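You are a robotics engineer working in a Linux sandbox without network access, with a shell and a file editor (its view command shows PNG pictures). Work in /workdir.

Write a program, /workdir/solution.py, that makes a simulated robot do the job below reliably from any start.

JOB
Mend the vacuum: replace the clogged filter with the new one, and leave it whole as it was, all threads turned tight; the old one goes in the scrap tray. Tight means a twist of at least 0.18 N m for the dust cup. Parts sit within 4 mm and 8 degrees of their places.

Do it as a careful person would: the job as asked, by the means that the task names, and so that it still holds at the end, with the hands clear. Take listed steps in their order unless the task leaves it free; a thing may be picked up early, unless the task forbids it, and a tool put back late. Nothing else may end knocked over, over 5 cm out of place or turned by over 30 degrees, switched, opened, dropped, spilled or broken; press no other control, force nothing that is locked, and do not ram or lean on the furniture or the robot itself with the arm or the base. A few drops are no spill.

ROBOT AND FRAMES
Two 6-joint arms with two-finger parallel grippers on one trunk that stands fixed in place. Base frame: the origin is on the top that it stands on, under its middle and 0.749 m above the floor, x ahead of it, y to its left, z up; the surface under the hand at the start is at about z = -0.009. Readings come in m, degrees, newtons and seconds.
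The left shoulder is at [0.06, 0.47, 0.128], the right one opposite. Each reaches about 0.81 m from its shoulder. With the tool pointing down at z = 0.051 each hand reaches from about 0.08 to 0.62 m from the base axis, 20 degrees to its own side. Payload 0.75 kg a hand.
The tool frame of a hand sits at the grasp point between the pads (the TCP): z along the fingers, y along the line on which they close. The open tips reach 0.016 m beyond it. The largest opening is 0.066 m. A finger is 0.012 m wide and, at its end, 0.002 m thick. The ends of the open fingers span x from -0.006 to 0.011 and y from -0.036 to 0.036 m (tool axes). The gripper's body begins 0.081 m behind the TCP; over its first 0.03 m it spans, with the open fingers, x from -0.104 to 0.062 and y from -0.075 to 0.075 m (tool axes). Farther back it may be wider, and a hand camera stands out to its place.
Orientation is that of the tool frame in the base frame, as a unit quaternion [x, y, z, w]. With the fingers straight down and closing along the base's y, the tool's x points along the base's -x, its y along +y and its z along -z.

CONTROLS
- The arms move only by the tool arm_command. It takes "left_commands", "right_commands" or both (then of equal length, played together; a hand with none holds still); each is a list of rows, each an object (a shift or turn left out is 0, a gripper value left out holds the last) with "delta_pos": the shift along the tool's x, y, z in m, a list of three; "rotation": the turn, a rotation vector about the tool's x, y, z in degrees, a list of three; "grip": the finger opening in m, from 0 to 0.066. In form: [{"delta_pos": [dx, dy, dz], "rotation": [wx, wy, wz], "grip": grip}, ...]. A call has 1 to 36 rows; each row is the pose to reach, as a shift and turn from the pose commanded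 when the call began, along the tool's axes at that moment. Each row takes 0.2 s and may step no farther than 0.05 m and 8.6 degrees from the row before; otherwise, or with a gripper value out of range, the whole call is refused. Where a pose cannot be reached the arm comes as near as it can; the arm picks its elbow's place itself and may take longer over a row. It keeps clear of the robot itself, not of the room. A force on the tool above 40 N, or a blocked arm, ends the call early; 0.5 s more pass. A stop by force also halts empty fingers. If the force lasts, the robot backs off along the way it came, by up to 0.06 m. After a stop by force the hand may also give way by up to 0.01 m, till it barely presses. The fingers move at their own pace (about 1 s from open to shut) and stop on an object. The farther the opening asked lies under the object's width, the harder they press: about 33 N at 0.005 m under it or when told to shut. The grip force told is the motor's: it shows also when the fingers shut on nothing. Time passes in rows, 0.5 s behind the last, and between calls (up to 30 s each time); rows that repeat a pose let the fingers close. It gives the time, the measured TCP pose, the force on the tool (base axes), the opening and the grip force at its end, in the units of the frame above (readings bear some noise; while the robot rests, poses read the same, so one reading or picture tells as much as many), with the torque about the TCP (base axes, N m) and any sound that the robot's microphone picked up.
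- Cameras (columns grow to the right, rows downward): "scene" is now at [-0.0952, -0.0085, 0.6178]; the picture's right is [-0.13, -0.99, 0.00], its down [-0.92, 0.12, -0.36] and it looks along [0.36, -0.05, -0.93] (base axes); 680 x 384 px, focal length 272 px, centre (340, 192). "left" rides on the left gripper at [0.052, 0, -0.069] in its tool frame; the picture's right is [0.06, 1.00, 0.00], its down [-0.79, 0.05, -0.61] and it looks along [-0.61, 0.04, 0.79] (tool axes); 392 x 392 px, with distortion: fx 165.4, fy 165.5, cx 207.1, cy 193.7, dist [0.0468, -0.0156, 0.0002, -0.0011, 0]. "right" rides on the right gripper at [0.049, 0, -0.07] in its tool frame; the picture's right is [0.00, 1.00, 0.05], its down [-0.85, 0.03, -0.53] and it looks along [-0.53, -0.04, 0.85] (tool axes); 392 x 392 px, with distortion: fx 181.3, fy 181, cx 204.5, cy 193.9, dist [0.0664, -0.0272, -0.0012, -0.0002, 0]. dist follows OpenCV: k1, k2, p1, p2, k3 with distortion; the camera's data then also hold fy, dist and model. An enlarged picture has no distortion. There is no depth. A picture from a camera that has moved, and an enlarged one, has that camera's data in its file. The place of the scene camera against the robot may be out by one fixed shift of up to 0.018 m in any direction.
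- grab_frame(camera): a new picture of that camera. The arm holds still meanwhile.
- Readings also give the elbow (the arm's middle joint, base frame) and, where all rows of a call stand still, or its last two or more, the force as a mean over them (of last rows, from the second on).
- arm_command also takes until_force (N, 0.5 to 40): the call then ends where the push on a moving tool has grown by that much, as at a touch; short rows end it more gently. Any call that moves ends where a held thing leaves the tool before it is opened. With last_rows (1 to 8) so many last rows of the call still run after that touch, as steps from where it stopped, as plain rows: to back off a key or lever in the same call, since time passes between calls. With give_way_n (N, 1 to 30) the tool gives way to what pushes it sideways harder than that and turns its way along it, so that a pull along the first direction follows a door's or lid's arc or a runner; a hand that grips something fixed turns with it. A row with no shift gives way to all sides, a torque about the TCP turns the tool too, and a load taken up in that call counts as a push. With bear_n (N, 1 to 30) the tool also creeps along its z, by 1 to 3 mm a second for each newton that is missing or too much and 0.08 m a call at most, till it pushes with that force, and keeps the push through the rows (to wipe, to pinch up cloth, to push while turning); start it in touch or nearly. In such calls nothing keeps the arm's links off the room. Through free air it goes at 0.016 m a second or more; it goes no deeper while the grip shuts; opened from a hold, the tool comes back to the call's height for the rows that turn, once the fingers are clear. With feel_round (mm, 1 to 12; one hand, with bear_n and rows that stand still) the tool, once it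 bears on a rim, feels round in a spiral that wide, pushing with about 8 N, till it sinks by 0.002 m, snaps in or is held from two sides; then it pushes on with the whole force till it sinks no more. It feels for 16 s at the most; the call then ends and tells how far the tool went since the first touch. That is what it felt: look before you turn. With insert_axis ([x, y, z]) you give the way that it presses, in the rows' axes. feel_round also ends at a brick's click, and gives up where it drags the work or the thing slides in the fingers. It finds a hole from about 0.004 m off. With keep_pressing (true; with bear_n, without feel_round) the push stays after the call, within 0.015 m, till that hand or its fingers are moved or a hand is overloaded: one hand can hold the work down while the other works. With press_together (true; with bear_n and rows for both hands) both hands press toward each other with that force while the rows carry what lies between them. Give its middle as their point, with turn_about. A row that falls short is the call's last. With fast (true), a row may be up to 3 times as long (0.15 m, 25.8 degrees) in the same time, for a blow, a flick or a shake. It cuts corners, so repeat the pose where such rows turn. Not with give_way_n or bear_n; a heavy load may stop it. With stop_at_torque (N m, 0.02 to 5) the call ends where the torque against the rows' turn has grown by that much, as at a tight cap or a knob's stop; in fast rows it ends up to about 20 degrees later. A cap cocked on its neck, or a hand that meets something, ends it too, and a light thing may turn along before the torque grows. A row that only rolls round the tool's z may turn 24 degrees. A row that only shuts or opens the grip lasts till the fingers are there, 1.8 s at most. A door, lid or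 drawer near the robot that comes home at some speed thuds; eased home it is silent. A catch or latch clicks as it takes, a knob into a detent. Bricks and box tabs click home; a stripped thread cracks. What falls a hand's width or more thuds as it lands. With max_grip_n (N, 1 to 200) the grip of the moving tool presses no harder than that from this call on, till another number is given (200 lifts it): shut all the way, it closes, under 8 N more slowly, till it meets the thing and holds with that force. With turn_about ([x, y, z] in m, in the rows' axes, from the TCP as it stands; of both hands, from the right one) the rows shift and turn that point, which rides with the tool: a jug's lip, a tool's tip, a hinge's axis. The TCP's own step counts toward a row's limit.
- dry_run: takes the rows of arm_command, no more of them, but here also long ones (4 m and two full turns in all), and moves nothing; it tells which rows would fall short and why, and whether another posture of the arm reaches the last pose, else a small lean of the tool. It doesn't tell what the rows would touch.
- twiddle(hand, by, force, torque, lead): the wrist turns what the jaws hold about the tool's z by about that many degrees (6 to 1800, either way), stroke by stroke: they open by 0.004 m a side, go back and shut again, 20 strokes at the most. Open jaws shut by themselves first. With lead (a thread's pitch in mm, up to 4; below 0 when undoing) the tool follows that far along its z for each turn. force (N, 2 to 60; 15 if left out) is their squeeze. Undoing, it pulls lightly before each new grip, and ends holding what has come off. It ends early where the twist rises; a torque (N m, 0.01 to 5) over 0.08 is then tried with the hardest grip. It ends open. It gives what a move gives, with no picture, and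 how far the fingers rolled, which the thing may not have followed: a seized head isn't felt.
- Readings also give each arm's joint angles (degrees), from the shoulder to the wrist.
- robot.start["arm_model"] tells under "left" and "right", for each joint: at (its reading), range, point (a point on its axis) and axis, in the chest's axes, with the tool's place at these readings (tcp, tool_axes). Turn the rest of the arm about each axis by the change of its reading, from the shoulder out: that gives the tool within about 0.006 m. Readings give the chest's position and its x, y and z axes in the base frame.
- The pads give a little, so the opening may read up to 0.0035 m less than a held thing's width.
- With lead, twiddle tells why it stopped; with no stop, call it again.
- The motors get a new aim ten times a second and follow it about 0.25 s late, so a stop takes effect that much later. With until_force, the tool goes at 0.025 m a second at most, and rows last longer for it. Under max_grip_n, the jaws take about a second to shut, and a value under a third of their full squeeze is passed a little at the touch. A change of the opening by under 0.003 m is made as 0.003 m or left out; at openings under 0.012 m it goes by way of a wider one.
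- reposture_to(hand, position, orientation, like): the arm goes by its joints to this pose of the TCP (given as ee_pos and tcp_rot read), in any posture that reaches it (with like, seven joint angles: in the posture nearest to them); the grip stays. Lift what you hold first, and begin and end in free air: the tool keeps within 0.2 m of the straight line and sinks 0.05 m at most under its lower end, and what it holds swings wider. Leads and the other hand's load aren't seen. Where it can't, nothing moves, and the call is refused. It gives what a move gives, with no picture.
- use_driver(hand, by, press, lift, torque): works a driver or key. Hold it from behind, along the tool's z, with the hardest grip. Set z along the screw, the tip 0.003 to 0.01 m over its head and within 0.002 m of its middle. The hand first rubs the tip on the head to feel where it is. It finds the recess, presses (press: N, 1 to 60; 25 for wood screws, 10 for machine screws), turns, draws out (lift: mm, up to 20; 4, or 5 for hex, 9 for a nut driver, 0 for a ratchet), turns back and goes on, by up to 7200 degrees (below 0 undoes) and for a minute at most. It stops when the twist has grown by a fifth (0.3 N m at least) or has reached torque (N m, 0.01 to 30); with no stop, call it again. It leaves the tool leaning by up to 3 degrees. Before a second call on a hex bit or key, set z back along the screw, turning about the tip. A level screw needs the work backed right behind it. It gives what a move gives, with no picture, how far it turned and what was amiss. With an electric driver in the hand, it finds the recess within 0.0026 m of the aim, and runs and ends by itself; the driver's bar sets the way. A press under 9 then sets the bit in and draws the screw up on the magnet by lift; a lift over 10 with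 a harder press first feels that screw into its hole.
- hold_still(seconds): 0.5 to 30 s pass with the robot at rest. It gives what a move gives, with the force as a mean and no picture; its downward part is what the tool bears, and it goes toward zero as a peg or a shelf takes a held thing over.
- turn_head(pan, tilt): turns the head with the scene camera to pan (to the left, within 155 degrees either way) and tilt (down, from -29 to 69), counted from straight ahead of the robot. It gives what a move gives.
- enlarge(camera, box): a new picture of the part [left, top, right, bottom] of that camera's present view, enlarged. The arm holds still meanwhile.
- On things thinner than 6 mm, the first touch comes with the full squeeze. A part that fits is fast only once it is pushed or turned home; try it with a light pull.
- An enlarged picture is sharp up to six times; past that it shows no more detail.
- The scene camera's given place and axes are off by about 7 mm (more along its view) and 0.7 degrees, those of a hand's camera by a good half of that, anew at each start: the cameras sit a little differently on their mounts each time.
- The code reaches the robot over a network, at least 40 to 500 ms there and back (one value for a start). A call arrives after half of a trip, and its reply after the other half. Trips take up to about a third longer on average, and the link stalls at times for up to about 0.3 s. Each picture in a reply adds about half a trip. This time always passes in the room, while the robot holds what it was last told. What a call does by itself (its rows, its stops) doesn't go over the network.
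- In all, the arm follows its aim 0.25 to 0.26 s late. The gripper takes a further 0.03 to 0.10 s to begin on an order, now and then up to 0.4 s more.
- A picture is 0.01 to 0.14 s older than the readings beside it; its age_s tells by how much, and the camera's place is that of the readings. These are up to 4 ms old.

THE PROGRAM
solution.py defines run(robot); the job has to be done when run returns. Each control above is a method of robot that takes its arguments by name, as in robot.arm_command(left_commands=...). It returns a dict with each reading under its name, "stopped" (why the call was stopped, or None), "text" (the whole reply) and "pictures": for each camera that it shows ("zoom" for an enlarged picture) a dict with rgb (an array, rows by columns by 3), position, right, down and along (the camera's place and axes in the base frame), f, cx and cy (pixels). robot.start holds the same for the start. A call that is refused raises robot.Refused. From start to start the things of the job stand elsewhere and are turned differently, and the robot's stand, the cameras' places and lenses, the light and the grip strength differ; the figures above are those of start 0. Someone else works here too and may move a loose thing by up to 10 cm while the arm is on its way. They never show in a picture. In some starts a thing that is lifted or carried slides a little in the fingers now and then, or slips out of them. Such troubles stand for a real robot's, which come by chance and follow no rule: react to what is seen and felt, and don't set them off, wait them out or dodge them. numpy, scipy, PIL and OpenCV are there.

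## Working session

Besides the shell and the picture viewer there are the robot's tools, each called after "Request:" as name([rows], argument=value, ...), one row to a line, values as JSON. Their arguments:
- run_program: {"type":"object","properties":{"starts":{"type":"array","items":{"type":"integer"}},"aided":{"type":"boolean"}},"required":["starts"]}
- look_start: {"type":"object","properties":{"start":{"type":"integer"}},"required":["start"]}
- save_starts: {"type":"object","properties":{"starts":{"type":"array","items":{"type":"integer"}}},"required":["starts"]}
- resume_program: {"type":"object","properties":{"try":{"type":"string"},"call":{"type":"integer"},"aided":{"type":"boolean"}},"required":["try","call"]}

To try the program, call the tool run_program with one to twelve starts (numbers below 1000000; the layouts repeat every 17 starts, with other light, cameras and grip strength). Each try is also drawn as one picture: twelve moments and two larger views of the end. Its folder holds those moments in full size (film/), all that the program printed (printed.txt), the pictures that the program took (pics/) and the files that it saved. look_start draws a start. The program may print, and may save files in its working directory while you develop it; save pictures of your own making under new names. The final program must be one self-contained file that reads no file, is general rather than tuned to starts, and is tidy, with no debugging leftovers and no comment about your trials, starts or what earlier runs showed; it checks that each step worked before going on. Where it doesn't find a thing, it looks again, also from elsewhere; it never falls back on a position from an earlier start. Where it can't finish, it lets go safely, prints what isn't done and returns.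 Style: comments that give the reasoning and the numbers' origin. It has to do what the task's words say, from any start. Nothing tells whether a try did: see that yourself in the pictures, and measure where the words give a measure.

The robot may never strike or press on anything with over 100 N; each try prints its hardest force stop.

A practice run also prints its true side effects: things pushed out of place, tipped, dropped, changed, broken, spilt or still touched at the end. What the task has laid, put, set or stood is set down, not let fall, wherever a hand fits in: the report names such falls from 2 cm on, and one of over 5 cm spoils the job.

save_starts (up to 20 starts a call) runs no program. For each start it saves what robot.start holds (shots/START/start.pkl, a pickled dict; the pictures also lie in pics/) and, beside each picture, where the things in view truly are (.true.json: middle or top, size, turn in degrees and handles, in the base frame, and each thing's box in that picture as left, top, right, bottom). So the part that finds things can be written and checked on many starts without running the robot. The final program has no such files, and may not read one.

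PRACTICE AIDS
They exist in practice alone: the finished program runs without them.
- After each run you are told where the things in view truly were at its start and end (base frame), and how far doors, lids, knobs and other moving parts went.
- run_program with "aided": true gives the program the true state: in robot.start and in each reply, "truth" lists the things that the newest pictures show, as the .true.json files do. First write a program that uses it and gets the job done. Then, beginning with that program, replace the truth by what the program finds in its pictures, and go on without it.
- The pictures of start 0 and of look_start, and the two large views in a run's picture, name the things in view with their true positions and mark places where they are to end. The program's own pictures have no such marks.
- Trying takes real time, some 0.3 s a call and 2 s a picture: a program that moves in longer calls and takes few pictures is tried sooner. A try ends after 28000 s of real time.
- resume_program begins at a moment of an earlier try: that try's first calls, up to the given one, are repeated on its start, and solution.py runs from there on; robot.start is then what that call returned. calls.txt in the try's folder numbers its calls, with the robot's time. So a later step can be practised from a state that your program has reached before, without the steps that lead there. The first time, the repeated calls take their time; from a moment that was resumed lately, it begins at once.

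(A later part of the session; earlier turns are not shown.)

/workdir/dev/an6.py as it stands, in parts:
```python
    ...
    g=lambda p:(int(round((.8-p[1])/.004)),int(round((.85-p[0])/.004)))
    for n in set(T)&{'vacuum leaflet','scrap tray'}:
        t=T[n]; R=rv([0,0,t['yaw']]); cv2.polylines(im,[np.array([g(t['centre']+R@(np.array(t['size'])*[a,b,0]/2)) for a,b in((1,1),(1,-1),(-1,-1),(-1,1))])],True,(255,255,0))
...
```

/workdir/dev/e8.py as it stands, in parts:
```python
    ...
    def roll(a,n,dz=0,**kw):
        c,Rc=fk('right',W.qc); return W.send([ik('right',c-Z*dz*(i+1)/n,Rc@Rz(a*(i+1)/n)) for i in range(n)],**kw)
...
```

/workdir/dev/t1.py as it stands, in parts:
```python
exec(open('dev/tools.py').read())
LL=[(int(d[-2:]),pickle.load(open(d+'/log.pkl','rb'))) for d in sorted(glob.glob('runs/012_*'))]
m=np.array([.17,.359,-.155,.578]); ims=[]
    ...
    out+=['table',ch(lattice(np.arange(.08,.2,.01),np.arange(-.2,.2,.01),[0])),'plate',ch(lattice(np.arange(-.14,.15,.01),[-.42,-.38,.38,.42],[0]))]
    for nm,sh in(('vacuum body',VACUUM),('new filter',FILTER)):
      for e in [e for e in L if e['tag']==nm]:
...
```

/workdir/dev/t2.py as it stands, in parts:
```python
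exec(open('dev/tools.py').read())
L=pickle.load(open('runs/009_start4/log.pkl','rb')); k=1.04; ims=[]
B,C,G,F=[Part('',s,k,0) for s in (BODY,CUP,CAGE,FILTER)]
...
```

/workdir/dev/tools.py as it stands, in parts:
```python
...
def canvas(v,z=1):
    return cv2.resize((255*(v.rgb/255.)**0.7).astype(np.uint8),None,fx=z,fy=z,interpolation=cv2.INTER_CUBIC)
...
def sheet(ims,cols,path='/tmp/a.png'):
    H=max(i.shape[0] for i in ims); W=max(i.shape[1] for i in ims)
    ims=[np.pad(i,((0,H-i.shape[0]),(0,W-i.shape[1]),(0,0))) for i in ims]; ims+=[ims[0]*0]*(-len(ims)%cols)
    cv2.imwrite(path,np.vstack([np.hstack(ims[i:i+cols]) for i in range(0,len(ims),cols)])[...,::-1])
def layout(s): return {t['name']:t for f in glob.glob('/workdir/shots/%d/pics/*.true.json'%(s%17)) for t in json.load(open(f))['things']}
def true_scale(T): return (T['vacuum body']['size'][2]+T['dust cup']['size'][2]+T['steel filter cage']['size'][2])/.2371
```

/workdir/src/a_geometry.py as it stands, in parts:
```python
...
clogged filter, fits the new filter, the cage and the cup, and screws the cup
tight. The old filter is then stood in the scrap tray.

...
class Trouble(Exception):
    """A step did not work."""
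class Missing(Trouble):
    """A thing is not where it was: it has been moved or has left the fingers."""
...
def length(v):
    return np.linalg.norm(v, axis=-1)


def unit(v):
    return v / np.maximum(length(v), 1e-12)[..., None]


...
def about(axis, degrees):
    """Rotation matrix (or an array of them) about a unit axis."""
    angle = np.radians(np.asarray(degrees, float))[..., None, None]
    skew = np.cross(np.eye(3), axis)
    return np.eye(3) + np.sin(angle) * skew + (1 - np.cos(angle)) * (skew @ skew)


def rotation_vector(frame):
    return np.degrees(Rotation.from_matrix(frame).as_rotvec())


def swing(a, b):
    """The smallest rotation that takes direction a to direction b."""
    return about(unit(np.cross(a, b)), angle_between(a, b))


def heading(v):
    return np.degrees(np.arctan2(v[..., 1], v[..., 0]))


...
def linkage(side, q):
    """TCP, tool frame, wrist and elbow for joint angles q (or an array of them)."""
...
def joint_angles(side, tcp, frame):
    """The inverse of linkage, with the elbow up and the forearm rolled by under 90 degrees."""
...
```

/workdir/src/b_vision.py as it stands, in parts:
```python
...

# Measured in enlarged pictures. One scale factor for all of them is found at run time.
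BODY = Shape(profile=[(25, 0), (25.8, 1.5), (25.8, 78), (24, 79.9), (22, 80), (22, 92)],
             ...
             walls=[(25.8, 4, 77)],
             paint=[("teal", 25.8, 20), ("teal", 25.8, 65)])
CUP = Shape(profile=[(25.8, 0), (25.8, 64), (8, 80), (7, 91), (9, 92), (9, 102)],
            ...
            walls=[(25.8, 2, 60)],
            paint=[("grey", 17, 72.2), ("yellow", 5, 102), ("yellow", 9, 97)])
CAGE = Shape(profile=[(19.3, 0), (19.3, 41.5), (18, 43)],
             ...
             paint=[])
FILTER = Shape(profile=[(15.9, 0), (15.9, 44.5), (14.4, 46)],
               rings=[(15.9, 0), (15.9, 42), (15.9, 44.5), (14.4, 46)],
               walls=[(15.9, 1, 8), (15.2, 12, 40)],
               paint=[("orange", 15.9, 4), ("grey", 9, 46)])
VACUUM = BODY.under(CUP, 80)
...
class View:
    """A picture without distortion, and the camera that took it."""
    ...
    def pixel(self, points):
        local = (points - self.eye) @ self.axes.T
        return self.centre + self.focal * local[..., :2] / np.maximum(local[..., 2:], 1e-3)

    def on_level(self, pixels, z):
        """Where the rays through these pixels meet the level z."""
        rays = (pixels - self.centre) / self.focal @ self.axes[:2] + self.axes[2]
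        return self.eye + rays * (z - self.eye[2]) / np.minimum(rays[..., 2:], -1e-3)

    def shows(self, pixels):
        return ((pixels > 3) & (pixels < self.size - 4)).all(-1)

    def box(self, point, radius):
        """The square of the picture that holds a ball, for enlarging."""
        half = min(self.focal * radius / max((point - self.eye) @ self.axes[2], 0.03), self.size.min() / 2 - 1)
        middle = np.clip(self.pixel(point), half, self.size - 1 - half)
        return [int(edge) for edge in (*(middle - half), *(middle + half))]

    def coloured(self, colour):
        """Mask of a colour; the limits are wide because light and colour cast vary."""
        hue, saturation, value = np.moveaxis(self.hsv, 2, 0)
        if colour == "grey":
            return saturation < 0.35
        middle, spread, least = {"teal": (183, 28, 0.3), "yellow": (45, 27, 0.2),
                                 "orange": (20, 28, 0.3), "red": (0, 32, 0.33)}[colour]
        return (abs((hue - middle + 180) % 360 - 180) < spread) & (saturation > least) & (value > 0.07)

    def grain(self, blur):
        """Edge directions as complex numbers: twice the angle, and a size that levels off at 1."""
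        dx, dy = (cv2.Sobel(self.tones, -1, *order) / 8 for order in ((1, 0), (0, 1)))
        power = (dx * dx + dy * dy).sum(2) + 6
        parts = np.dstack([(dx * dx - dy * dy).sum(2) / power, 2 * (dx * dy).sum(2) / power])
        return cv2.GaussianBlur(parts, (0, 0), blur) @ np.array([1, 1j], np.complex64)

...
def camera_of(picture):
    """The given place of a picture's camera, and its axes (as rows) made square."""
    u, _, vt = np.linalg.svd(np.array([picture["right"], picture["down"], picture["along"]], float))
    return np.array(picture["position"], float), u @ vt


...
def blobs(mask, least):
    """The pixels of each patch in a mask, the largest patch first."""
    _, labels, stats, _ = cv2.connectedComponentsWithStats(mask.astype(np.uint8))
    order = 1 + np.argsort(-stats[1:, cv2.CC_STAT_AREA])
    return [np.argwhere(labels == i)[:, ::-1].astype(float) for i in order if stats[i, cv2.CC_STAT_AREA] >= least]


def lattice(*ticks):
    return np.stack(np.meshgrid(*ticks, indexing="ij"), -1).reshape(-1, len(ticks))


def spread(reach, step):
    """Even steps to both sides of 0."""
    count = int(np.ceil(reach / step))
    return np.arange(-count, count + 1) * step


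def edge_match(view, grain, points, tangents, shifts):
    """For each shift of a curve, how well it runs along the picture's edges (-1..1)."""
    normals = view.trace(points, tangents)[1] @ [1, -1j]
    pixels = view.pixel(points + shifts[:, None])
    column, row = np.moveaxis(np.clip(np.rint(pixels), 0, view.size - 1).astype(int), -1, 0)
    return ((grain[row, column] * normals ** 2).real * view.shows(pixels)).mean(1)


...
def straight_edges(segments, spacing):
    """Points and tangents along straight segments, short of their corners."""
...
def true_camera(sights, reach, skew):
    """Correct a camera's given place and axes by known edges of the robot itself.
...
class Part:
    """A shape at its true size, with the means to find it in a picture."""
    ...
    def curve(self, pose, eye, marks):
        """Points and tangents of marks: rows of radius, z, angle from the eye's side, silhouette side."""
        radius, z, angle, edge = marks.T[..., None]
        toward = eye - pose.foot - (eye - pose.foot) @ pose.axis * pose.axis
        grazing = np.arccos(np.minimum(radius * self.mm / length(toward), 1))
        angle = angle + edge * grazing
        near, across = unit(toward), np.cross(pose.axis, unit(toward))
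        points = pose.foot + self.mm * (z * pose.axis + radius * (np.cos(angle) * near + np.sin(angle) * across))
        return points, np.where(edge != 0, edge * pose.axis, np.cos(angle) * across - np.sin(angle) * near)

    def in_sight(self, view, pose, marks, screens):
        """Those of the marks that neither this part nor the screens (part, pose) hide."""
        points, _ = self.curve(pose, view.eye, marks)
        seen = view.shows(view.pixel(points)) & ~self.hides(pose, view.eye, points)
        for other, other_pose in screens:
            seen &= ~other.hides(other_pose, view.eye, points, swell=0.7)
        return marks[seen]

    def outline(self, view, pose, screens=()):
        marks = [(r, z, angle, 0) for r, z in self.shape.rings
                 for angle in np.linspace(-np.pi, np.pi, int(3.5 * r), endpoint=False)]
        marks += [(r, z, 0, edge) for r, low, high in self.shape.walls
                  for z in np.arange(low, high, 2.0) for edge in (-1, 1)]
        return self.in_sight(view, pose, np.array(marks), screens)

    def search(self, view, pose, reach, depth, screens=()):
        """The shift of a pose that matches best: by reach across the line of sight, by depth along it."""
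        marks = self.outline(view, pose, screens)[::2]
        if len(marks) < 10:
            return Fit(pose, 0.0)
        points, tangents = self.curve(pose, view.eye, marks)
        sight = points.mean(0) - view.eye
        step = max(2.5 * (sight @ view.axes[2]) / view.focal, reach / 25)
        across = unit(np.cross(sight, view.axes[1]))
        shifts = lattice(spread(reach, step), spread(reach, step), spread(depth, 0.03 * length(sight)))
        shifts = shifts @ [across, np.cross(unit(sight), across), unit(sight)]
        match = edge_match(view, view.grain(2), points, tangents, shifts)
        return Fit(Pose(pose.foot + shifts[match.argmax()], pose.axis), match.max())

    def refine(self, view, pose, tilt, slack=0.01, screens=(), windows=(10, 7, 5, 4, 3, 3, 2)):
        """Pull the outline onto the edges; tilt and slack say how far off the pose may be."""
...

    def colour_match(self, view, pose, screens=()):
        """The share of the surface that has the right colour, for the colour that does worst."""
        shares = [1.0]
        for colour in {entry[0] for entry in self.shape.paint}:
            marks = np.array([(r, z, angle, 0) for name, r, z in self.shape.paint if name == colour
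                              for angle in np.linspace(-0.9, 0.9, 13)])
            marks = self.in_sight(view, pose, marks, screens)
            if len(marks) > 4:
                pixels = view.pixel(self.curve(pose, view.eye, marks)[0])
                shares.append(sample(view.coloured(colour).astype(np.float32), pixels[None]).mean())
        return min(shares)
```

View /tmp/a.png

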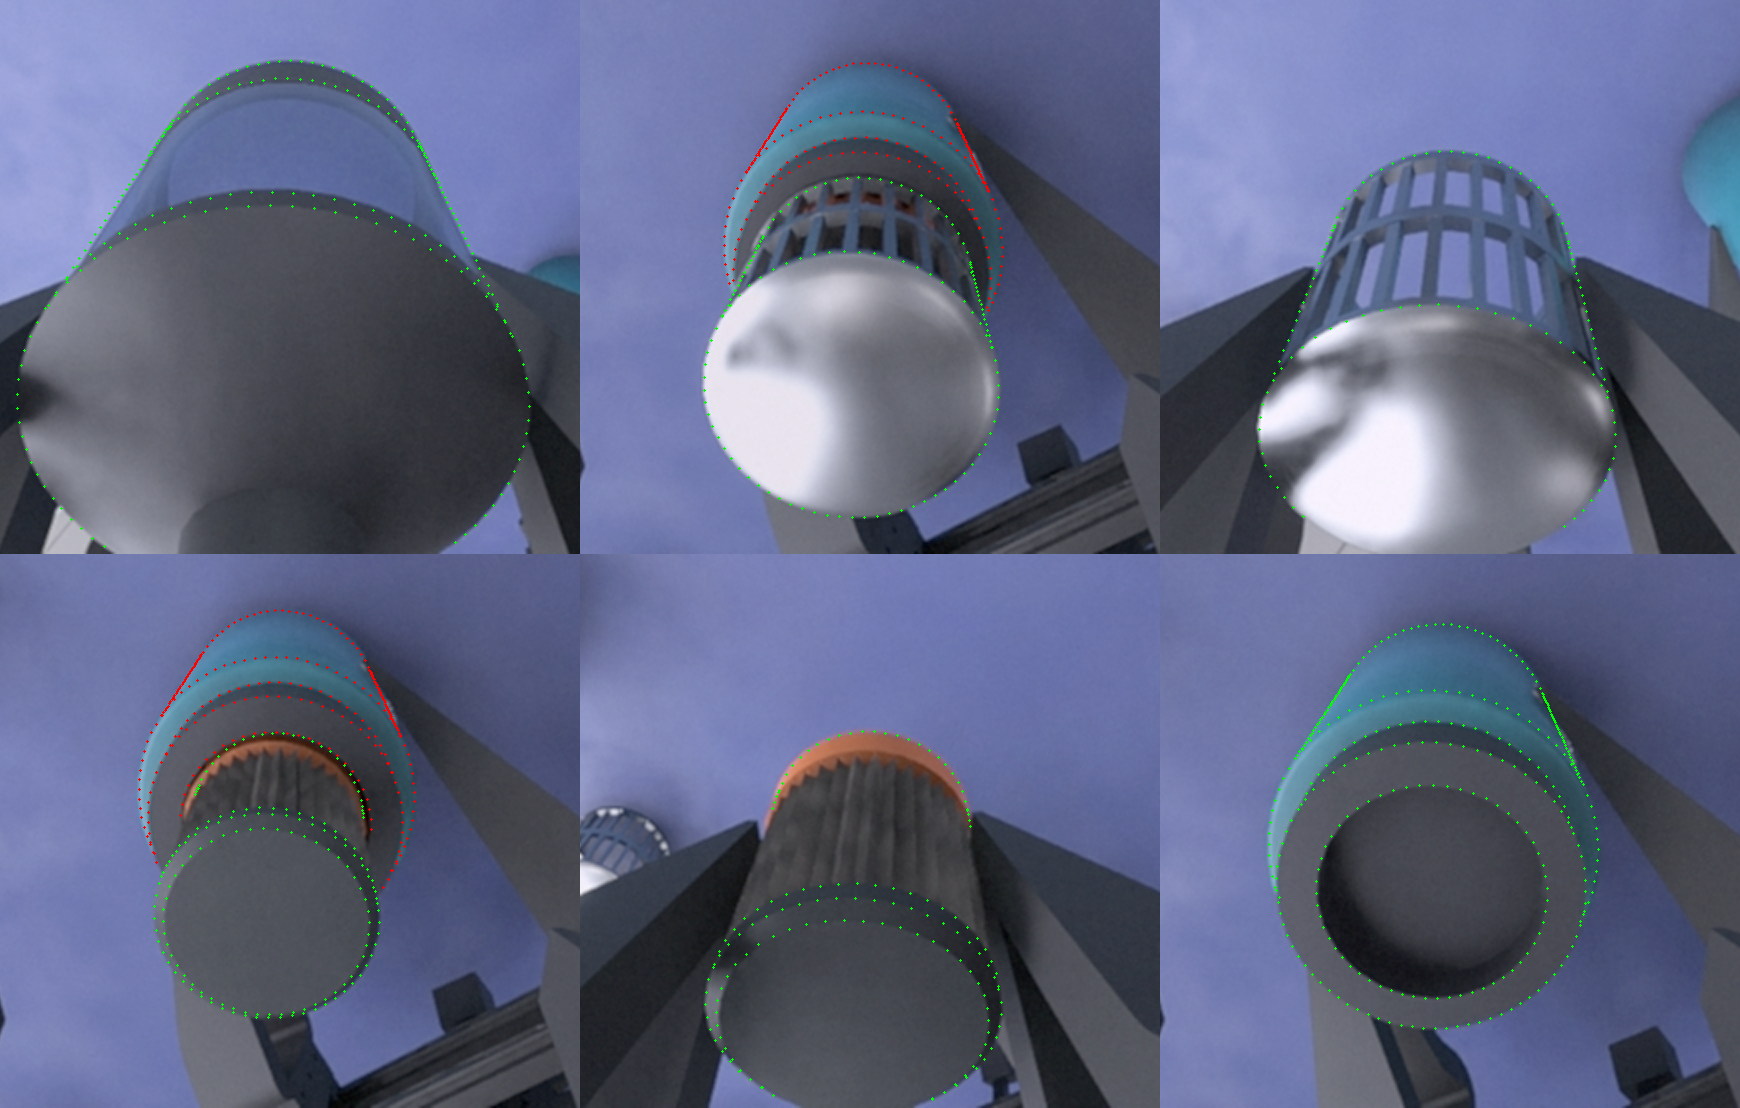

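```bash
cd /workdir && python3 - <<'E'
s=open('src/b_vision.py').read()
s=s.replace('paint=[("teal", 25.8, 20), ("teal", 25.8, 65)]','paint=[("teal", 25.8, 50), ("teal", 25.8, 65)]')
s=s.replace('("yellow", 5, 102), ("yellow", 9, 97)','("yellow", 3, 99)')
s=s.replace('("grey", 9, 46)','("grey", 6, 42)')
s=s.replace("profile=[(15.9, 0), (15.9, 44.5), (14.4, 46)]","profile=[(15.9, 0), (15.9, 8), (15.2, 8.5), (15.2, 41.5), (15.9, 42), (15.9, 44.5), (14.4, 46)]")
s=s.replace('"teal": (183, 28, 0.3)','"teal": (183, 27, 0.4)')
s=s.replace('''        toward = eye - pose.foot - (eye - pose.foot) @ pose.axis * pose.axis
        grazing = np.arccos(np.minimum(radius * self.mm / length(toward), 1))
''','''        toward = np.cross(np.cross(pose.axis, eye - pose.foot), pose.axis)
        grazing = np.arccos(np.minimum(radius * self.mm / (length(toward)[..., None] + 1e-9), 1))
''')
a=s.index('    def colour_match')
s=s[:a]+'''    def colour_match(self, view, feet, axis):
        """For each of these places, the share of right colour, of the colour that does worst."""
        shares = [np.ones(len(feet))]
        for colour in {entry[0] for entry in self.shape.paint}:
            marks = np.array([(r, z, angle, 0) for name, r, z in self.shape.paint if name == colour
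                              for angle in np.linspace(-0.9, 0.9, 5)])
            points, _ = self.curve(Pose(feet[:, None], axis), view.eye, marks)
            shares.append(view.pick(view.coloured(colour), points).mean(1))
        return np.min(shares, 0)


'''
s=s.replace('''    def box(self''','''    def pick(self, layer, points):
        """A layer's values where these points show, and 0 outside the picture."""
        pixels = self.pixel(points)
        column, row = np.moveaxis(np.clip(np.rint(pixels), 0, self.size - 1).astype(int), -1, 0)
        return layer[row, column] * self.shows(pixels)

    def box(self''')
s=s.replace('''    pixels = view.pixel(points + shifts[:, None])
    column, row = np.moveaxis(np.clip(np.rint(pixels), 0, view.size - 1).astype(int), -1, 0)
    return ((grain[row, column] * normals ** 2).real * view.shows(pixels)).mean(1)
''','''    return (view.pick(grain, points + shifts[:, None]) * normals ** 2).real.mean(1)
''')
a=s.index('    def in_sight'); b=s.index('    def search')
s=s[:a]+'''    def outline(self, view, pose, screens=()):
        """Marks about 2 mm apart on the edges that neither the part nor the screens (thing, pose) hide."""
        marks = [(r, z, angle, 0) for r, z in self.shape.rings
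                 for angle in np.linspace(-np.pi, np.pi, int(3.5 * r), endpoint=False)]
        marks += [(r, z, 0, edge) for r, low, high in self.shape.walls
                  for edge in (-1, 1) for z in np.arange(low, high, 2.0)]
        marks = np.array(marks)
        points, _ = self.curve(pose, view.eye, marks)
        seen = view.shows(view.pixel(points)) & ~self.hides(pose, view.eye, points)
        for screen, screen_pose in screens:
            seen &= ~screen.hides(screen_pose, view.eye, points, swell=0.7)
        return marks[seen]

'''+s[b:]
open('src/b_vision.py','w').write(s)
E
cat > src/c_arm.py <<'E'
# ---------------------------------------------------------------- the arms

WIDE_OPEN = 0.066
FINGERTIP = 0.016  # beyond the TCP
TABLE = -0.006  # first guess at the table's level; the hands measure it

# Friction and weight make each joint stand still until its command leads it by
# this much: first row when it is to turn down, second row when up. Measured by
# moving the joints to and fro at a middling reach.
LEAD = np.array([[-0.17, -2.0, -0.75, -0.22, -0.52, -0.15], [0.17, -0.05, 0.1, 0.22, 0.1, 0.15]])

# Three straight edges of a finger, in the tool frame with y counted from the pad:
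# its tip, its inner far edge and its outer near edge. Fitted to hand camera pictures.
FINGER_EDGES = 1e-3 * np.array([[(8.5, -0.1, 16.6), (-1.5, -0.1, 16.6)],
                                [(-1.5, -0.1, 16.6), (-14.9, 3.64, -20.4)],
                                [(8.5, 1.69, 16.6), (12.4, 10.69, -3.4)]])

# Balls (x, y, z, radius) that cover a finger, and the rail, camera, bracket and wrist of a hand.
FINGER_BALLS = np.array([(0.003, 0.002, 0.008, 0.008), (0.001, 0.006, -0.012, 0.014), (-0.002, 0.012, -0.045, 0.023)])
HAND_BALLS = np.array([(0, y, -0.097, 0.028) for y in (-0.055, -0.02, 0.02, 0.055)]
                      + [(0.048, 0, -0.078, 0.025), (-0.083, 0, -0.115, 0.028), (-0.045, 0, -0.13, 0.03),
                         (0, 0, -0.14, 0.04), (0, 0, -0.2, 0.045)])


class Link:
    """The robot's controls, and the latest readings that they gave."""

    def __init__(self, robot):
        self.robot = robot
        self.note(robot.start)

    def note(self, reply):
        self.readings = reply
        self.poses = {side: (np.array(reply[side + "_ee_pos"], float),
                             Rotation.from_quat(reply[side + "_tcp_rot"]).as_matrix()) for side in SHOULDER}

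    def call(self, control, **arguments):
        try:
            reply = getattr(self.robot, control)(**arguments)
        except self.robot.Refused as refusal:
            raise Trouble(f"{control} was refused: {refusal}") from refusal
        if "left_ee_pos" in reply:
            self.note(reply)
        return reply


def eased(rows):
    """Fractions of a move that starts and ends gently and is nowhere faster than 1 / rows."""
    t = np.linspace(0, 1, int(1.5 * rows) + 4)[1:]
    return t * t * (3 - 2 * t)


class Arm:
    """One arm with its camera. Its poses are corrected for the tilt that its readings miss."""

    def __init__(self, link, side):
        self.link, self.side = link, side
        self.aim = self.joints()  # the joint angles that are commanded now
        self.lead = LEAD.copy()
        self.tilt = np.eye(3)  # from the read tool frame to the true one, in axes that turn with the waist
        self.table = TABLE
        self.load = None  # the part in the fingers
        self.hold = None  # its pose in the tool frame
        picture = link.robot.start["pictures"][side]
        (eye, axes), (tcp, frame) = camera_of(picture), link.poses[side]
        self.mount = View(picture, (eye - tcp) @ frame, axes @ frame)  # the camera as given, in the tool frame
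        self.eye, self.axes = self.mount.eye, self.mount.axes  # and as calibrated

    def reading(self, name):
        return self.link.readings[f"{self.side}_{name}"]

    def bearing(self, point):
        return heading(point - SHOULDER[self.side])

    def tilt_at(self, tcp):
        return about(UP, self.bearing(tcp)) @ self.tilt @ about(UP, -self.bearing(tcp))

    def pose(self):
        tcp, frame = self.link.poses[self.side]
        return tcp, self.tilt_at(tcp) @ frame

    def joints(self):
        return joint_angles(self.side, *self.link.poses[self.side])

    def joints_for(self, tcp, frame):
        return joint_angles(self.side, tcp, np.swapaxes(self.tilt_at(tcp), -1, -2) @ frame)

    def balls(self, q, opening):
        """Centres and radii of balls that cover hand and forearm, for each row of joint angles."""
        tcp, frame, wrist, elbow = linkage(self.side, q)
        finger = FINGER_BALLS + [0, opening / 2, 0, 0]
        balls = np.vstack([finger, finger * [1, -1, 1, 1], HAND_BALLS])
        forearm = wrist[:, None] + np.linspace(0.15, 1, 7)[:, None] * (elbow - wrist)[:, None]
        centres = tcp[:, None] + balls[:, :3] @ np.swapaxes(frame, 1, 2)
        return np.concatenate([centres, forearm], 1), np.r_[balls[:, 3], np.full(7, 0.035)]

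    # Moving

    def line(self, start, end, pace=0.025, turn=7.5):
        """Joint angles along a straight move, by at most pace and turn a row."""
        twist = rotation_vector(start[1].T @ end[1])
        t = eased(max(length(end[0] - start[0]) / pace, length(twist) / turn))
        return self.joints_for(start[0] + t[:, None] * (end[0] - start[0]),
                               start[1] @ about(unit(twist), t * length(twist)))

    def send(self, aims, **options):
        """Command these joint angles one after another. Gives why the arm stopped early, or None."""
        for first in range(0, len(aims), 36):
            tcp, frame = linkage(self.side, self.aim)[:2]
            batch = np.array(aims[first:first + 36])
            rows = [{"delta_pos": ((p - tcp) @ frame).round(7).tolist(),
                     "rotation": rotation_vector(frame.T @ f).round(5).tolist()}
                    for p, f in zip(*linkage(self.side, batch)[:2])]
            reply = self.link.call("arm_command", **{self.side + "_commands": rows}, **options)
            self.aim = batch[-1]
            if reply["stopped"] or "out of reach" in reply["text"]:
                self.aim = self.joints()
                return reply["stopped"] or "out of reach"
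        return None

    def leading(self, path):
        """Commands that lead a path by just what each joint needs to follow it."""
        lead, aims = self.aim - self.joints(), []
        for before, q in zip([self.joints(), *path], path):
            needed = np.where(q > before, self.lead[1], self.lead[0])
            lead = lead + (needed - lead) * np.minimum(abs(q - before) / 0.04, 1)
            aims.append(q + lead)
        return aims

    def follow(self, path):
        stopped = self.send(self.leading(path))
        if stopped:
            self.relax()
        if self.load and self.reading("width") < 1.5 * self.load.radius:
            raise Missing(f"the {self.load.name} slipped out of the fingers")
        if stopped:
            raise Trouble(f"the {self.side} arm was stopped: {stopped}")

    def go(self, tcp, frame, pace=0.02):
        self.follow(self.line(self.pose(), (tcp, frame), pace))

    def shift(self, way, pace=0.02):
        tcp, frame = self.pose()
        self.go(tcp + way, frame, pace)

    def settle(self, tcp, frame, within=0.0006):
        """Go to a pose in free air, learning from each miss what lead the joints need here."""
        for _ in range(5):
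            miss = tcp - self.pose()[0]
            if length(miss * [1, 1, 0.4]) < within and length(rotation_vector(frame.T @ self.pose()[1])) < 0.5:
                return
            wanted = self.joints_for(tcp, frame)
            turn = wanted - self.joints()
            self.go(tcp, frame, pace=0.01)
            short = np.clip(wanted - self.joints(), -0.25, 0.25)
            self.lead += 0.7 * short * [turn < -0.08, turn > 0.08]

    def reposture(self, tcp, frame):
        """Go by the joints, which can pass the wrist's straight position."""
        aim = self.joints_for(tcp, frame) + LEAD.mean(0)
        tcp, frame = linkage(self.side, aim)[:2]
        reply = self.link.call("reposture_to", hand=self.side, position=tcp.tolist(),
                               orientation=Rotation.from_matrix(frame).as_quat().tolist(),
                               like=np.insert(aim * JOINT_SIGNS[self.side], 2, 0).tolist())
        self.aim = aim
        if reply["stopped"]:
            self.aim = self.joints()
            raise Trouble(f"the {self.side} arm was stopped: {reply['stopped']}")

    def relax(self):
        """Command the present pose, so that no joint pulls and the command is known exactly."""
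        self.reposture(*self.pose())

    def press_down(self, most):
        """Sink in small steps until the arm stays behind its command. False if it met nothing.

        The arm gives about 1 mm for 3 N, so it ends up pressing with some 5 to 10 N.
        """
        step = 0.0025
        tcp, frame = self.pose()
        self.go(tcp - UP * step, frame)
        lead = self.aim - self.joints_for(tcp - UP * step, frame)
        for depth in np.arange(2 * step, most + 2 * step, step):
            before = self.pose()[0][2]
            if self.send([self.joints_for(tcp - UP * depth, frame) + lead]):
                self.relax()
                return True
            now = self.pose()[0][2]
            if before - now < 0.5 * step and now > tcp[2] - depth + 0.0015:
                return True
        return False

    def grip(self, opening):
        self.link.call("arm_command", **{self.side + "_commands": [{"grip": float(opening)}]})

    # Carrying

    def carry(self, part, pose):
        tcp, frame = self.pose()
        self.load, self.hold = part, Pose((pose.foot - tcp) @ frame, pose.axis @ frame)

    def load_pose(self):
        tcp, frame = self.pose()
        return Pose(tcp + frame @ self.hold.foot, frame @ self.hold.axis)

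    def pose_to_put(self, goal, frame):
        """The hand's pose, turned as little as can be from frame, that puts the load at goal."""
        frame = swing(frame @ self.hold.axis, goal.axis) @ frame
        return goal.foot - frame @ self.hold.foot, frame

    # Looking

    def look(self, point, radius):
        """An enlarged view round a point. A picture lags the readings, so the arm must be at rest."""
        for _ in range(4):
            tcp, frame = self.pose()
            box = self.mount.box((point - tcp) @ frame + self.mount.eye - self.eye, radius)
            picture = self.link.call("enlarge", camera=self.side, box=box)["pictures"]["zoom"]
            eye, axes = camera_of(picture)
            frame = axes.T @ self.mount.axes
            self.link.poses[self.side] = eye - frame @ self.mount.eye, frame
            if length(self.pose()[0] - tcp) < 0.0004:
                break
        tcp, frame = self.pose()
        return View(picture, tcp + frame @ self.eye, self.axes @ frame.T)

    def hides(self, pose, eye, points, swell):
        """Which points lie behind the fingers, taken as pyramids with the slopes of FINGER_EDGES."""
        eye, points = (eye - pose[0]) @ pose[1], (points - pose[0]) @ pose[1]
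        back = np.geomspace(0.001, 0.065, 30)
        along = (FINGERTIP + 0.002 - back - eye[2]) / np.maximum(points[:, 2:] - eye[2], 1e-3)
        x, y, _ = np.moveaxis(eye + along[..., None] * (points - eye)[:, None], 2, 0)
        y, swell = abs(y) - self.reading("width") / 2, swell * 1e-3
        inside = (x > -0.0015 - 0.36 * back - swell) & (x < 0.0085 + 0.2 * back + swell)
        inside &= (y > -swell) & (y < 0.002 + 0.45 * back + swell)
        return (inside & (along < 0.9)).any(1)

    def calibrate(self):
        """Find where the camera truly sits from the fingers, seen at two openings."""
        sights = []
        for opening in (0.03, WIDE_OPEN):
            self.grip(opening)
            view = self.look(self.pose()[0], 0.055)
            view.eye, view.axes = self.mount.eye, self.mount.axes
            finger = FINGER_EDGES + LEFT * self.reading("width") / 2
            sights.append((view, *straight_edges(np.vstack([finger, finger * [1, -1, 1]]), 0.0015)))
        eye, axes, support = true_camera(sights, reach=0.012, skew=0.3)
        if support > 0.7:
            self.eye, self.axes = eye, axes
        return support > 0.7

    def plumb(self, view, pose):
        """Take a part that stands on the table as a plumb line: right the hand's frame, the view and the pose."""
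        tcp, turn = self.pose()[0], swing(pose.axis, UP)
        self.tilt = about(UP, -self.bearing(tcp)) @ turn @ about(UP, self.bearing(tcp)) @ self.tilt
        view.eye, view.axes = tcp + turn @ (view.eye - tcp), view.axes @ turn.T
        foot = tcp + turn @ (pose.foot - tcp)
        self.table = foot[2]
        return Pose(foot, UP)


E
cat > src/d_bench.py <<'E'
# ---------------------------------------------------------------- the bench

# The robot's own feet, measured in scene pictures: the outline of the left arm's
# base plate, and the top of the camera mast, which leans back from the origin.
PLATE_CORNERS = np.array([(0.17, 0.578, 0), (0.17, 0.359, 0), (-0.155, 0.359, 0), (-0.155, 0.578, 0), (-0.05, 0.578, 0)])
MAST_TOP = np.array([-0.16, 0, 0.6])
MAST_BALLS = np.array([(*t * MAST_TOP, 0.025) for t in np.linspace(0, 1, 21)])
TRAY_RIM, TRAY_FLOOR = 0.027, 0.004

# An upright block: its middle, its turn, half its size, a margin rounded onto that, and its top.
Block = namedtuple("Block", "middle yaw half margin top")
ROBOT_BLOCKS = [Block(np.zeros(3), 0, (0, 0), 0.055, 0.025)] + [
    Block(np.array([x, y, 0]), 0, half, margin, top) for y in (-0.47, 0.47) for x, half, margin, top in (
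        (0.008, (0.163, 0.11), 0, 0.002), (0.06, (0, 0), 0.1, 0.012), (-0.04, (0.1, 0.06), 0, 0.075),
        (0.06, (0, 0), 0.075, 0.085), (0.06, (0, 0), 0.06, 0.165))]


def distance_to_block(points, block):
    outside = np.maximum(abs(((points - block.middle) @ about(UP, block.yaw))[..., :2]) - block.half, 0)
    beside, above = length(outside) - block.margin, points[..., 2] - block.top
    return np.hypot(np.maximum(beside, 0), np.maximum(above, 0)) + np.minimum(np.maximum(beside, above), 0)


def balls_of(part, pose):
    """Balls (x, y, z, radius) that roughly cover a part."""
    radii, heights = np.transpose(part.shape.profile)
    z = np.linspace(8, part.shape.height - 8, int(part.shape.height / 14))
    return np.c_[pose.foot + part.mm * z[:, None] * pose.axis, part.mm * np.interp(z, heights, radii)]


def tray_in(view, allowed):
    """The scrap tray as a block: a red patch of its size (about 0.125 by 0.095 m), or None."""
    red = cv2.morphologyEx(view.coloured("red").astype(np.uint8), cv2.MORPH_OPEN, np.ones((3, 3)))
    for patch in blobs(red, 100)[:5]:
        rim = view.on_level(patch, TABLE + TRAY_RIM)
        (x, y), size, yaw = cv2.minAreaRect(rim[:, :2].astype(np.float32) * 1000)
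        middle = np.array([x / 1000, y / 1000, TABLE])
        if 80 < min(size) < 135 and 110 < max(size) < 165 and allowed(middle):
            return Block(middle, yaw, np.array(size) / 2000, 0, TABLE + TRAY_RIM)
    return None


class Bench:
    """What the head camera shows of the table, and what the arms have to keep clear of."""

    def __init__(self, link):
        self.link = link
        self.view = None
        self.outline = None  # corners of the table top
        self.fixtures = []  # the leaflet and the wall
        self.tray = None
        self.parts = []  # those with a pose stand or lie on the table

    def overview(self):
        picture = self.link.call("grab_frame", camera="scene")["pictures"]["scene"]
        self.view = View(picture, *((self.view.eye, self.view.axes) if self.view else camera_of(picture)))
        return self.view

    def enlarged(self, box):
        picture = self.link.call("enlarge", camera="scene", box=box)["pictures"]["zoom"]
        return View(picture, self.view.eye, self.view.axes)

    def look(self, point, radius):
        return self.enlarged(self.view.box(point, radius))

    def survey(self):
        """Calibrate the head camera by the base plates, then map the table and what is fixed on it."""
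        self.view = None
        view = self.overview()
        edges = np.stack([PLATE_CORNERS[:-1], PLATE_CORNERS[1:]], 1)
        eye, axes, support = true_camera([(view, *straight_edges(np.vstack([edges, edges * [1, -1, 1]]), 0.008))],
                                         reach=0.035, skew=0.7)
        if support > 0.5:
            view.eye, view.axes = eye, axes
        bare = self.table_mask()
        pieces = [piece for piece in blobs(bare, 1500) if length(view.on_level(piece, TABLE)).min() < 0.3]
        if not pieces:
            raise Trouble("the table top cannot be made out")
        self.outline = cv2.convexHull(view.on_level(np.vstack(pieces), TABLE)[:, :2].astype(np.float32))[:, 0]
        self.fixtures = self.leaflet_and_wall(bare) or self.fixtures

    def table_mask(self):
        """Pixels with the tint of the top that the mast stands on; the grey base plates give the white balance."""
        view = self.view
        logs = np.log(cv2.GaussianBlur(view.rgb, (0, 0), 1.0) + 4)
        tint = (logs[..., 0] - logs[..., 1]) + 1j * (logs[..., 2] - logs[..., 1])

        def typical(points):
            tints = view.pick(tint, points)
            return np.median(tints.real) + 1j * np.median(tints.imag)

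        grey = typical(lattice(spread(0.13, 0.01), (-0.42, -0.38, 0.38, 0.42), [0]))
        table = typical(lattice(spread(0.1, 0.01) + 0.03, spread(0.22, 0.01), [TABLE]))
        likeness = (tint - grey) / (table - grey)
        mask = (likeness.real > 0.55) & (abs(likeness.imag) < 0.45 * likeness.real)
        return cv2.morphologyEx(mask.astype(np.uint8), cv2.MORPH_OPEN, np.ones((5, 5)))

    def leaflet_and_wall(self, bare):
        """Blocks for the leaflet, a white board 0.4 m wide that leans back, and for the wall behind it.

        Its lower edge is a straight step to white with table in front of it and,
        unlike the table's own edge, with more table beside it.
        """
        view, cell = self.view, 0.005
        ticks = spread(0.85, cell)
        ground = lattice(ticks, ticks, [TABLE]).reshape(len(ticks), -1, 3)
        mast = (ground[..., 0] < 0.07) & (abs(ground[..., 1]) < 0.06 - 0.1 * ground[..., 0])
        grey = np.log(view.rgb.mean(2) + 4)
        layers = np.dstack([view.pick(bare, ground), view.pick(grey, ground) * ~mast]).astype(np.float32)
        best = (0.25, None, None)
        for yaw in range(0, 360, 2):
            turn = cv2.getRotationMatrix2D((len(ticks) // 2,) * 2, -yaw, 1)
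            table, tone = np.moveaxis(cv2.warpAffine(layers, turn, layers.shape[:2]), 2, 0)
            step = np.clip((np.roll(tone, -1, 0) - np.roll(tone, 1, 0)) / 0.15, 0, 1) * (np.roll(tone, 3, 0) > 3)
            around = cv2.blur(table, (9, 9))
            edge = cv2.blur(step * (1 - np.roll(table, -3, 0)), (80, 1))
            before = np.minimum(2 * np.roll(cv2.blur(table, (80, 30)), 17, 0), 1)
            beside = np.maximum(np.roll(around, (-10, 54), (0, 1)), np.roll(around, (-10, -54), (0, 1)))
            score = edge * before * np.minimum(3 * beside, 1)
            if score.max() > best[0]:
                best = score.max(), yaw, about(UP, yaw) @ ground.reshape(-1, 3)[score.argmax()]
        _, yaw, middle = best
        self.score = best[0]
        if yaw is None:
            return []
        back = about(UP, yaw)[:, 0]
        # The board rises 0.27 m at about 63 degrees; its stand is 0.19 m deep.
        steps = [Block(middle + back * (0.1 + 0.48 * (top - 0.03)), yaw, (0.1, 0.215), 0, TABLE + top)
                 for top in np.arange(0.03, 0.28, 0.03)]
        return steps + [Block(middle + back * 1.2, yaw, (0.5, 2), 0.5, 2)]

    def inside(self, points):
        """How far points lie inside the table's edge."""
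        inward = unit(np.roll(self.outline, -1, 0) - self.outline)[:, ::-1] * [-1, 1]
        return (points[..., :2] @ inward.T - (self.outline * inward).sum(1)).min(-1)

    def distance(self, points, skip=(), balls=()):
        """From points to the nearest obstacle, leaving out the things in skip and adding balls."""
        blocks = ROBOT_BLOCKS + self.fixtures + ([self.tray] if self.tray and "tray" not in skip else [])
        balls = np.vstack([MAST_BALLS, *balls, *(balls_of(p, p.pose) for p in self.parts if p.pose and p not in skip)])
        squares = (points ** 2).sum(-1)[..., None] - 2 * points @ balls[:, :3].T + (balls[:, :3] ** 2).sum(1)
        to_balls = (np.sqrt(abs(squares)) - balls[:, 3]).min(-1)
        return np.min([to_balls] + [distance_to_block(points, block) for block in blocks], 0)

    def places(self, step, margin):
        """A grid of places on the table, at least margin from its edge and from what is fixed."""
        grid = lattice(np.arange(-0.3, 0.8, step), spread(0.8, step), [TABLE])
        grid = grid[self.inside(grid) > margin]
        return grid[self.distance(grid, skip=self.parts) > margin]

    def find(self, part, view, look):
        """Look for a standing part in a view by its colours, and check each hint enlarged by look."""
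        feet = self.places(0.004, 0.008)
        feet = feet[view.shows(view.pixel(feet))]
        hints = part.colour_match(view, feet, UP)
        for _ in range(4):
            if not (hints > 0.3).any():
                break
            foot = feet[hints.argmax()]
            hints[length(feet - foot) < 0.03] = 0
            close = look(foot + UP * part.height / 2, part.height / 2 + 0.03)
            fit = part.refine(close, part.search(close, Pose(foot, UP), 0.03, 0.05).pose, tilt=1, slack=0.05)
            if fit.support > 0.5 and part.colour_match(close, fit.pose.foot[None], UP) > 0.5:
                return close, fit.pose
        return None


E
cat > dev/t3.py <<'E'
exec(open('dev/tools.py').read())
class FL:
    def __init__(s,p): s.p=p
    def call(s,c,**k): return dict(pictures=dict(scene=s.p))
PP=[(int(d[-2:]),[e for e in pickle.load(open(d+'/log.pkl','rb')) if e['tag']=='full'][0]['pic']) for d in sorted(glob.glob('runs/012_*'))]
PP+=[(s,pickle.load(open('shots/%d/start.pkl'%s,'rb'))['pictures']['scene']) for s in range(17)]
ims=[]
for n,p in PP:
    t=time.time(); B=Bench(FL(p)); B.survey(); v=B.view; T=layout(n); out=[n,round(time.time()-t,1),round(B.score,2)]
    im=canvas(v); m=B.table_mask()>0; im[m]=im[m]//2+np.array([0,0,120],np.uint8)
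    cv2.polylines(im,[np.int32(v.pixel(np.c_[B.outline,B.outline[:,0]*0+TABLE]))],True,(0,255,0),2)
    B.tray=tray_in(v,lambda p:B.inside(p)>0)
    for b in B.fixtures[:1]+([B.tray] if B.tray else []):
        cv2.polylines(im,[np.int32(v.pixel(b.middle+np.array([(1,1,0),(1,-1,0),(-1,-1,0),(-1,1,0)])*[*b.half,0]@about(UP,b.yaw).T))],True,(255,255,0),2)
    if B.fixtures and 'vacuum leaflet' in T: out+=['leaf',np.round((B.fixtures[0].middle-T['vacuum leaflet']['centre'])[:2]*1000),(B.fixtures[0].yaw-T['vacuum leaflet']['yaw']+90)%360-180]
    if 'scrap tray' in T: out+=['tray',B.tray and (np.round((B.tray.middle-T['scrap tray']['centre'])[:2]*1000),np.round(B.tray.half*2000))]
    feet=B.places(.004,.008)
    for nm,sh in(('vacuum body',VACUUM),('new filter',FILTER)):
        h=Part('',sh,1,0).colour_match(v,feet,UP)
        if nm in T: d=length((feet-T[nm]['centre'])[:,:2]); out+=[nm[:3],h[d<.025].max(initial=0),h[d>.04].max()]
    print(*out,round(time.time()-t,1)); cv2.putText(im,str(n),(5,30),0,1,(255,0,0),2); ims.append(cv2.resize(im,None,fx=.56,fy=.56,interpolation=cv2.INTER_AREA))
sheet(ims,5)
E
python3 dev/t3.py
```

```text
17 0.4 0.71 tray (array([-1.,  4.]), array([104., 146.])) vac 1.0 0.4 new 0.2 0.8 0.7
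18 0.3 0.99 leaf [ 94. 177.] -77.0 tray (array([-2., -1.]), array([102., 135.])) vac 0.0 0.0 new 0.0 0.0 0.6
19 0.3 0.98 leaf [12.  3.] 0.0 tray (array([-8., -5.]), array([144., 104.])) vac 1.0 0.0 new 0.0 0.2 0.6
20 0.3 0.96 leaf [ 9. 13.] -1.0 tray (array([-4., -5.]), array([138.,  97.])) vac 1.0 0.2 new 0.6 0.8 0.6
22 0.3 0.99 leaf [20.  2.] 1.0 tray (array([-1., -4.]), array([112., 134.])) vac 0.9 0.0 new 0.0 1.0 0.7
23 0.3 0.99 leaf [14.  9.] -1.0 vac 1.0 0.0 new 0.4 1.0 0.7
24 0.3 1.0 leaf [18.  0.] 0.0 tray (array([-1., -2.]), array([129.,  99.])) vac 1.0 0.0 new 0.2 0.6 0.7
25 0.3 1.0 tray (array([-4., -4.]), array([141., 102.])) vac 1.0 0.0 new 0.0 1.0 0.7
26 0.3 0.99 leaf [16.  1.] 0.0 tray (array([-3., -5.]), array([131., 110.])) vac 1.0 0.0 new 0.6 0.4 0.7
27 0.3 1.0 tray (array([-0., -3.]), array([ 94., 128.])) vac 1.0 0.8 new 0.0 0.4 0.7
29 0.3 1.0 leaf [238.  71.] -63.0 tray (array([-2., -4.]), array([137., 101.])) vac 0.8 0.0 new 0.0 0.4 0.5
32 0.3 0.85 leaf [13. -2.] 1.0 tray (array([-2.,  2.]), array([100., 132.])) vac 1.0 0.4 new 0.2 0.0 0.7
0 0.3 0.7 tray (array([-0.,  2.]), array([102., 144.])) vac 1.0 0.4 new 0.2 0.6 0.6
1 0.3 0.96 leaf [ 98. 179.] -77.0 tray (array([ 1., -2.]), array([102., 137.])) vac 0.0 0.0 new 0.0 0.0 0.5
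2 0.3 0.93 leaf [12.  3.] 0.0 tray (array([-9., -6.]), array([140., 100.])) vac 1.0 0.0 new 0.0 1.0 0.6<string>:778: RuntimeWarning: divide by zero encountered in divide
Traceback (most recent call last):
  File "/workdir/dev/t3.py", line 9, in <module>
    t=time.time(); B=Bench(FL(p)); B.survey(); v=B.view; T=layout(n); out=[n,round(time.time()-t,1),round(B.score,2)]
                                   ~~~~~~~~^^
  File "<string>", line 762, in survey
Trouble: the table top cannot be made out
```

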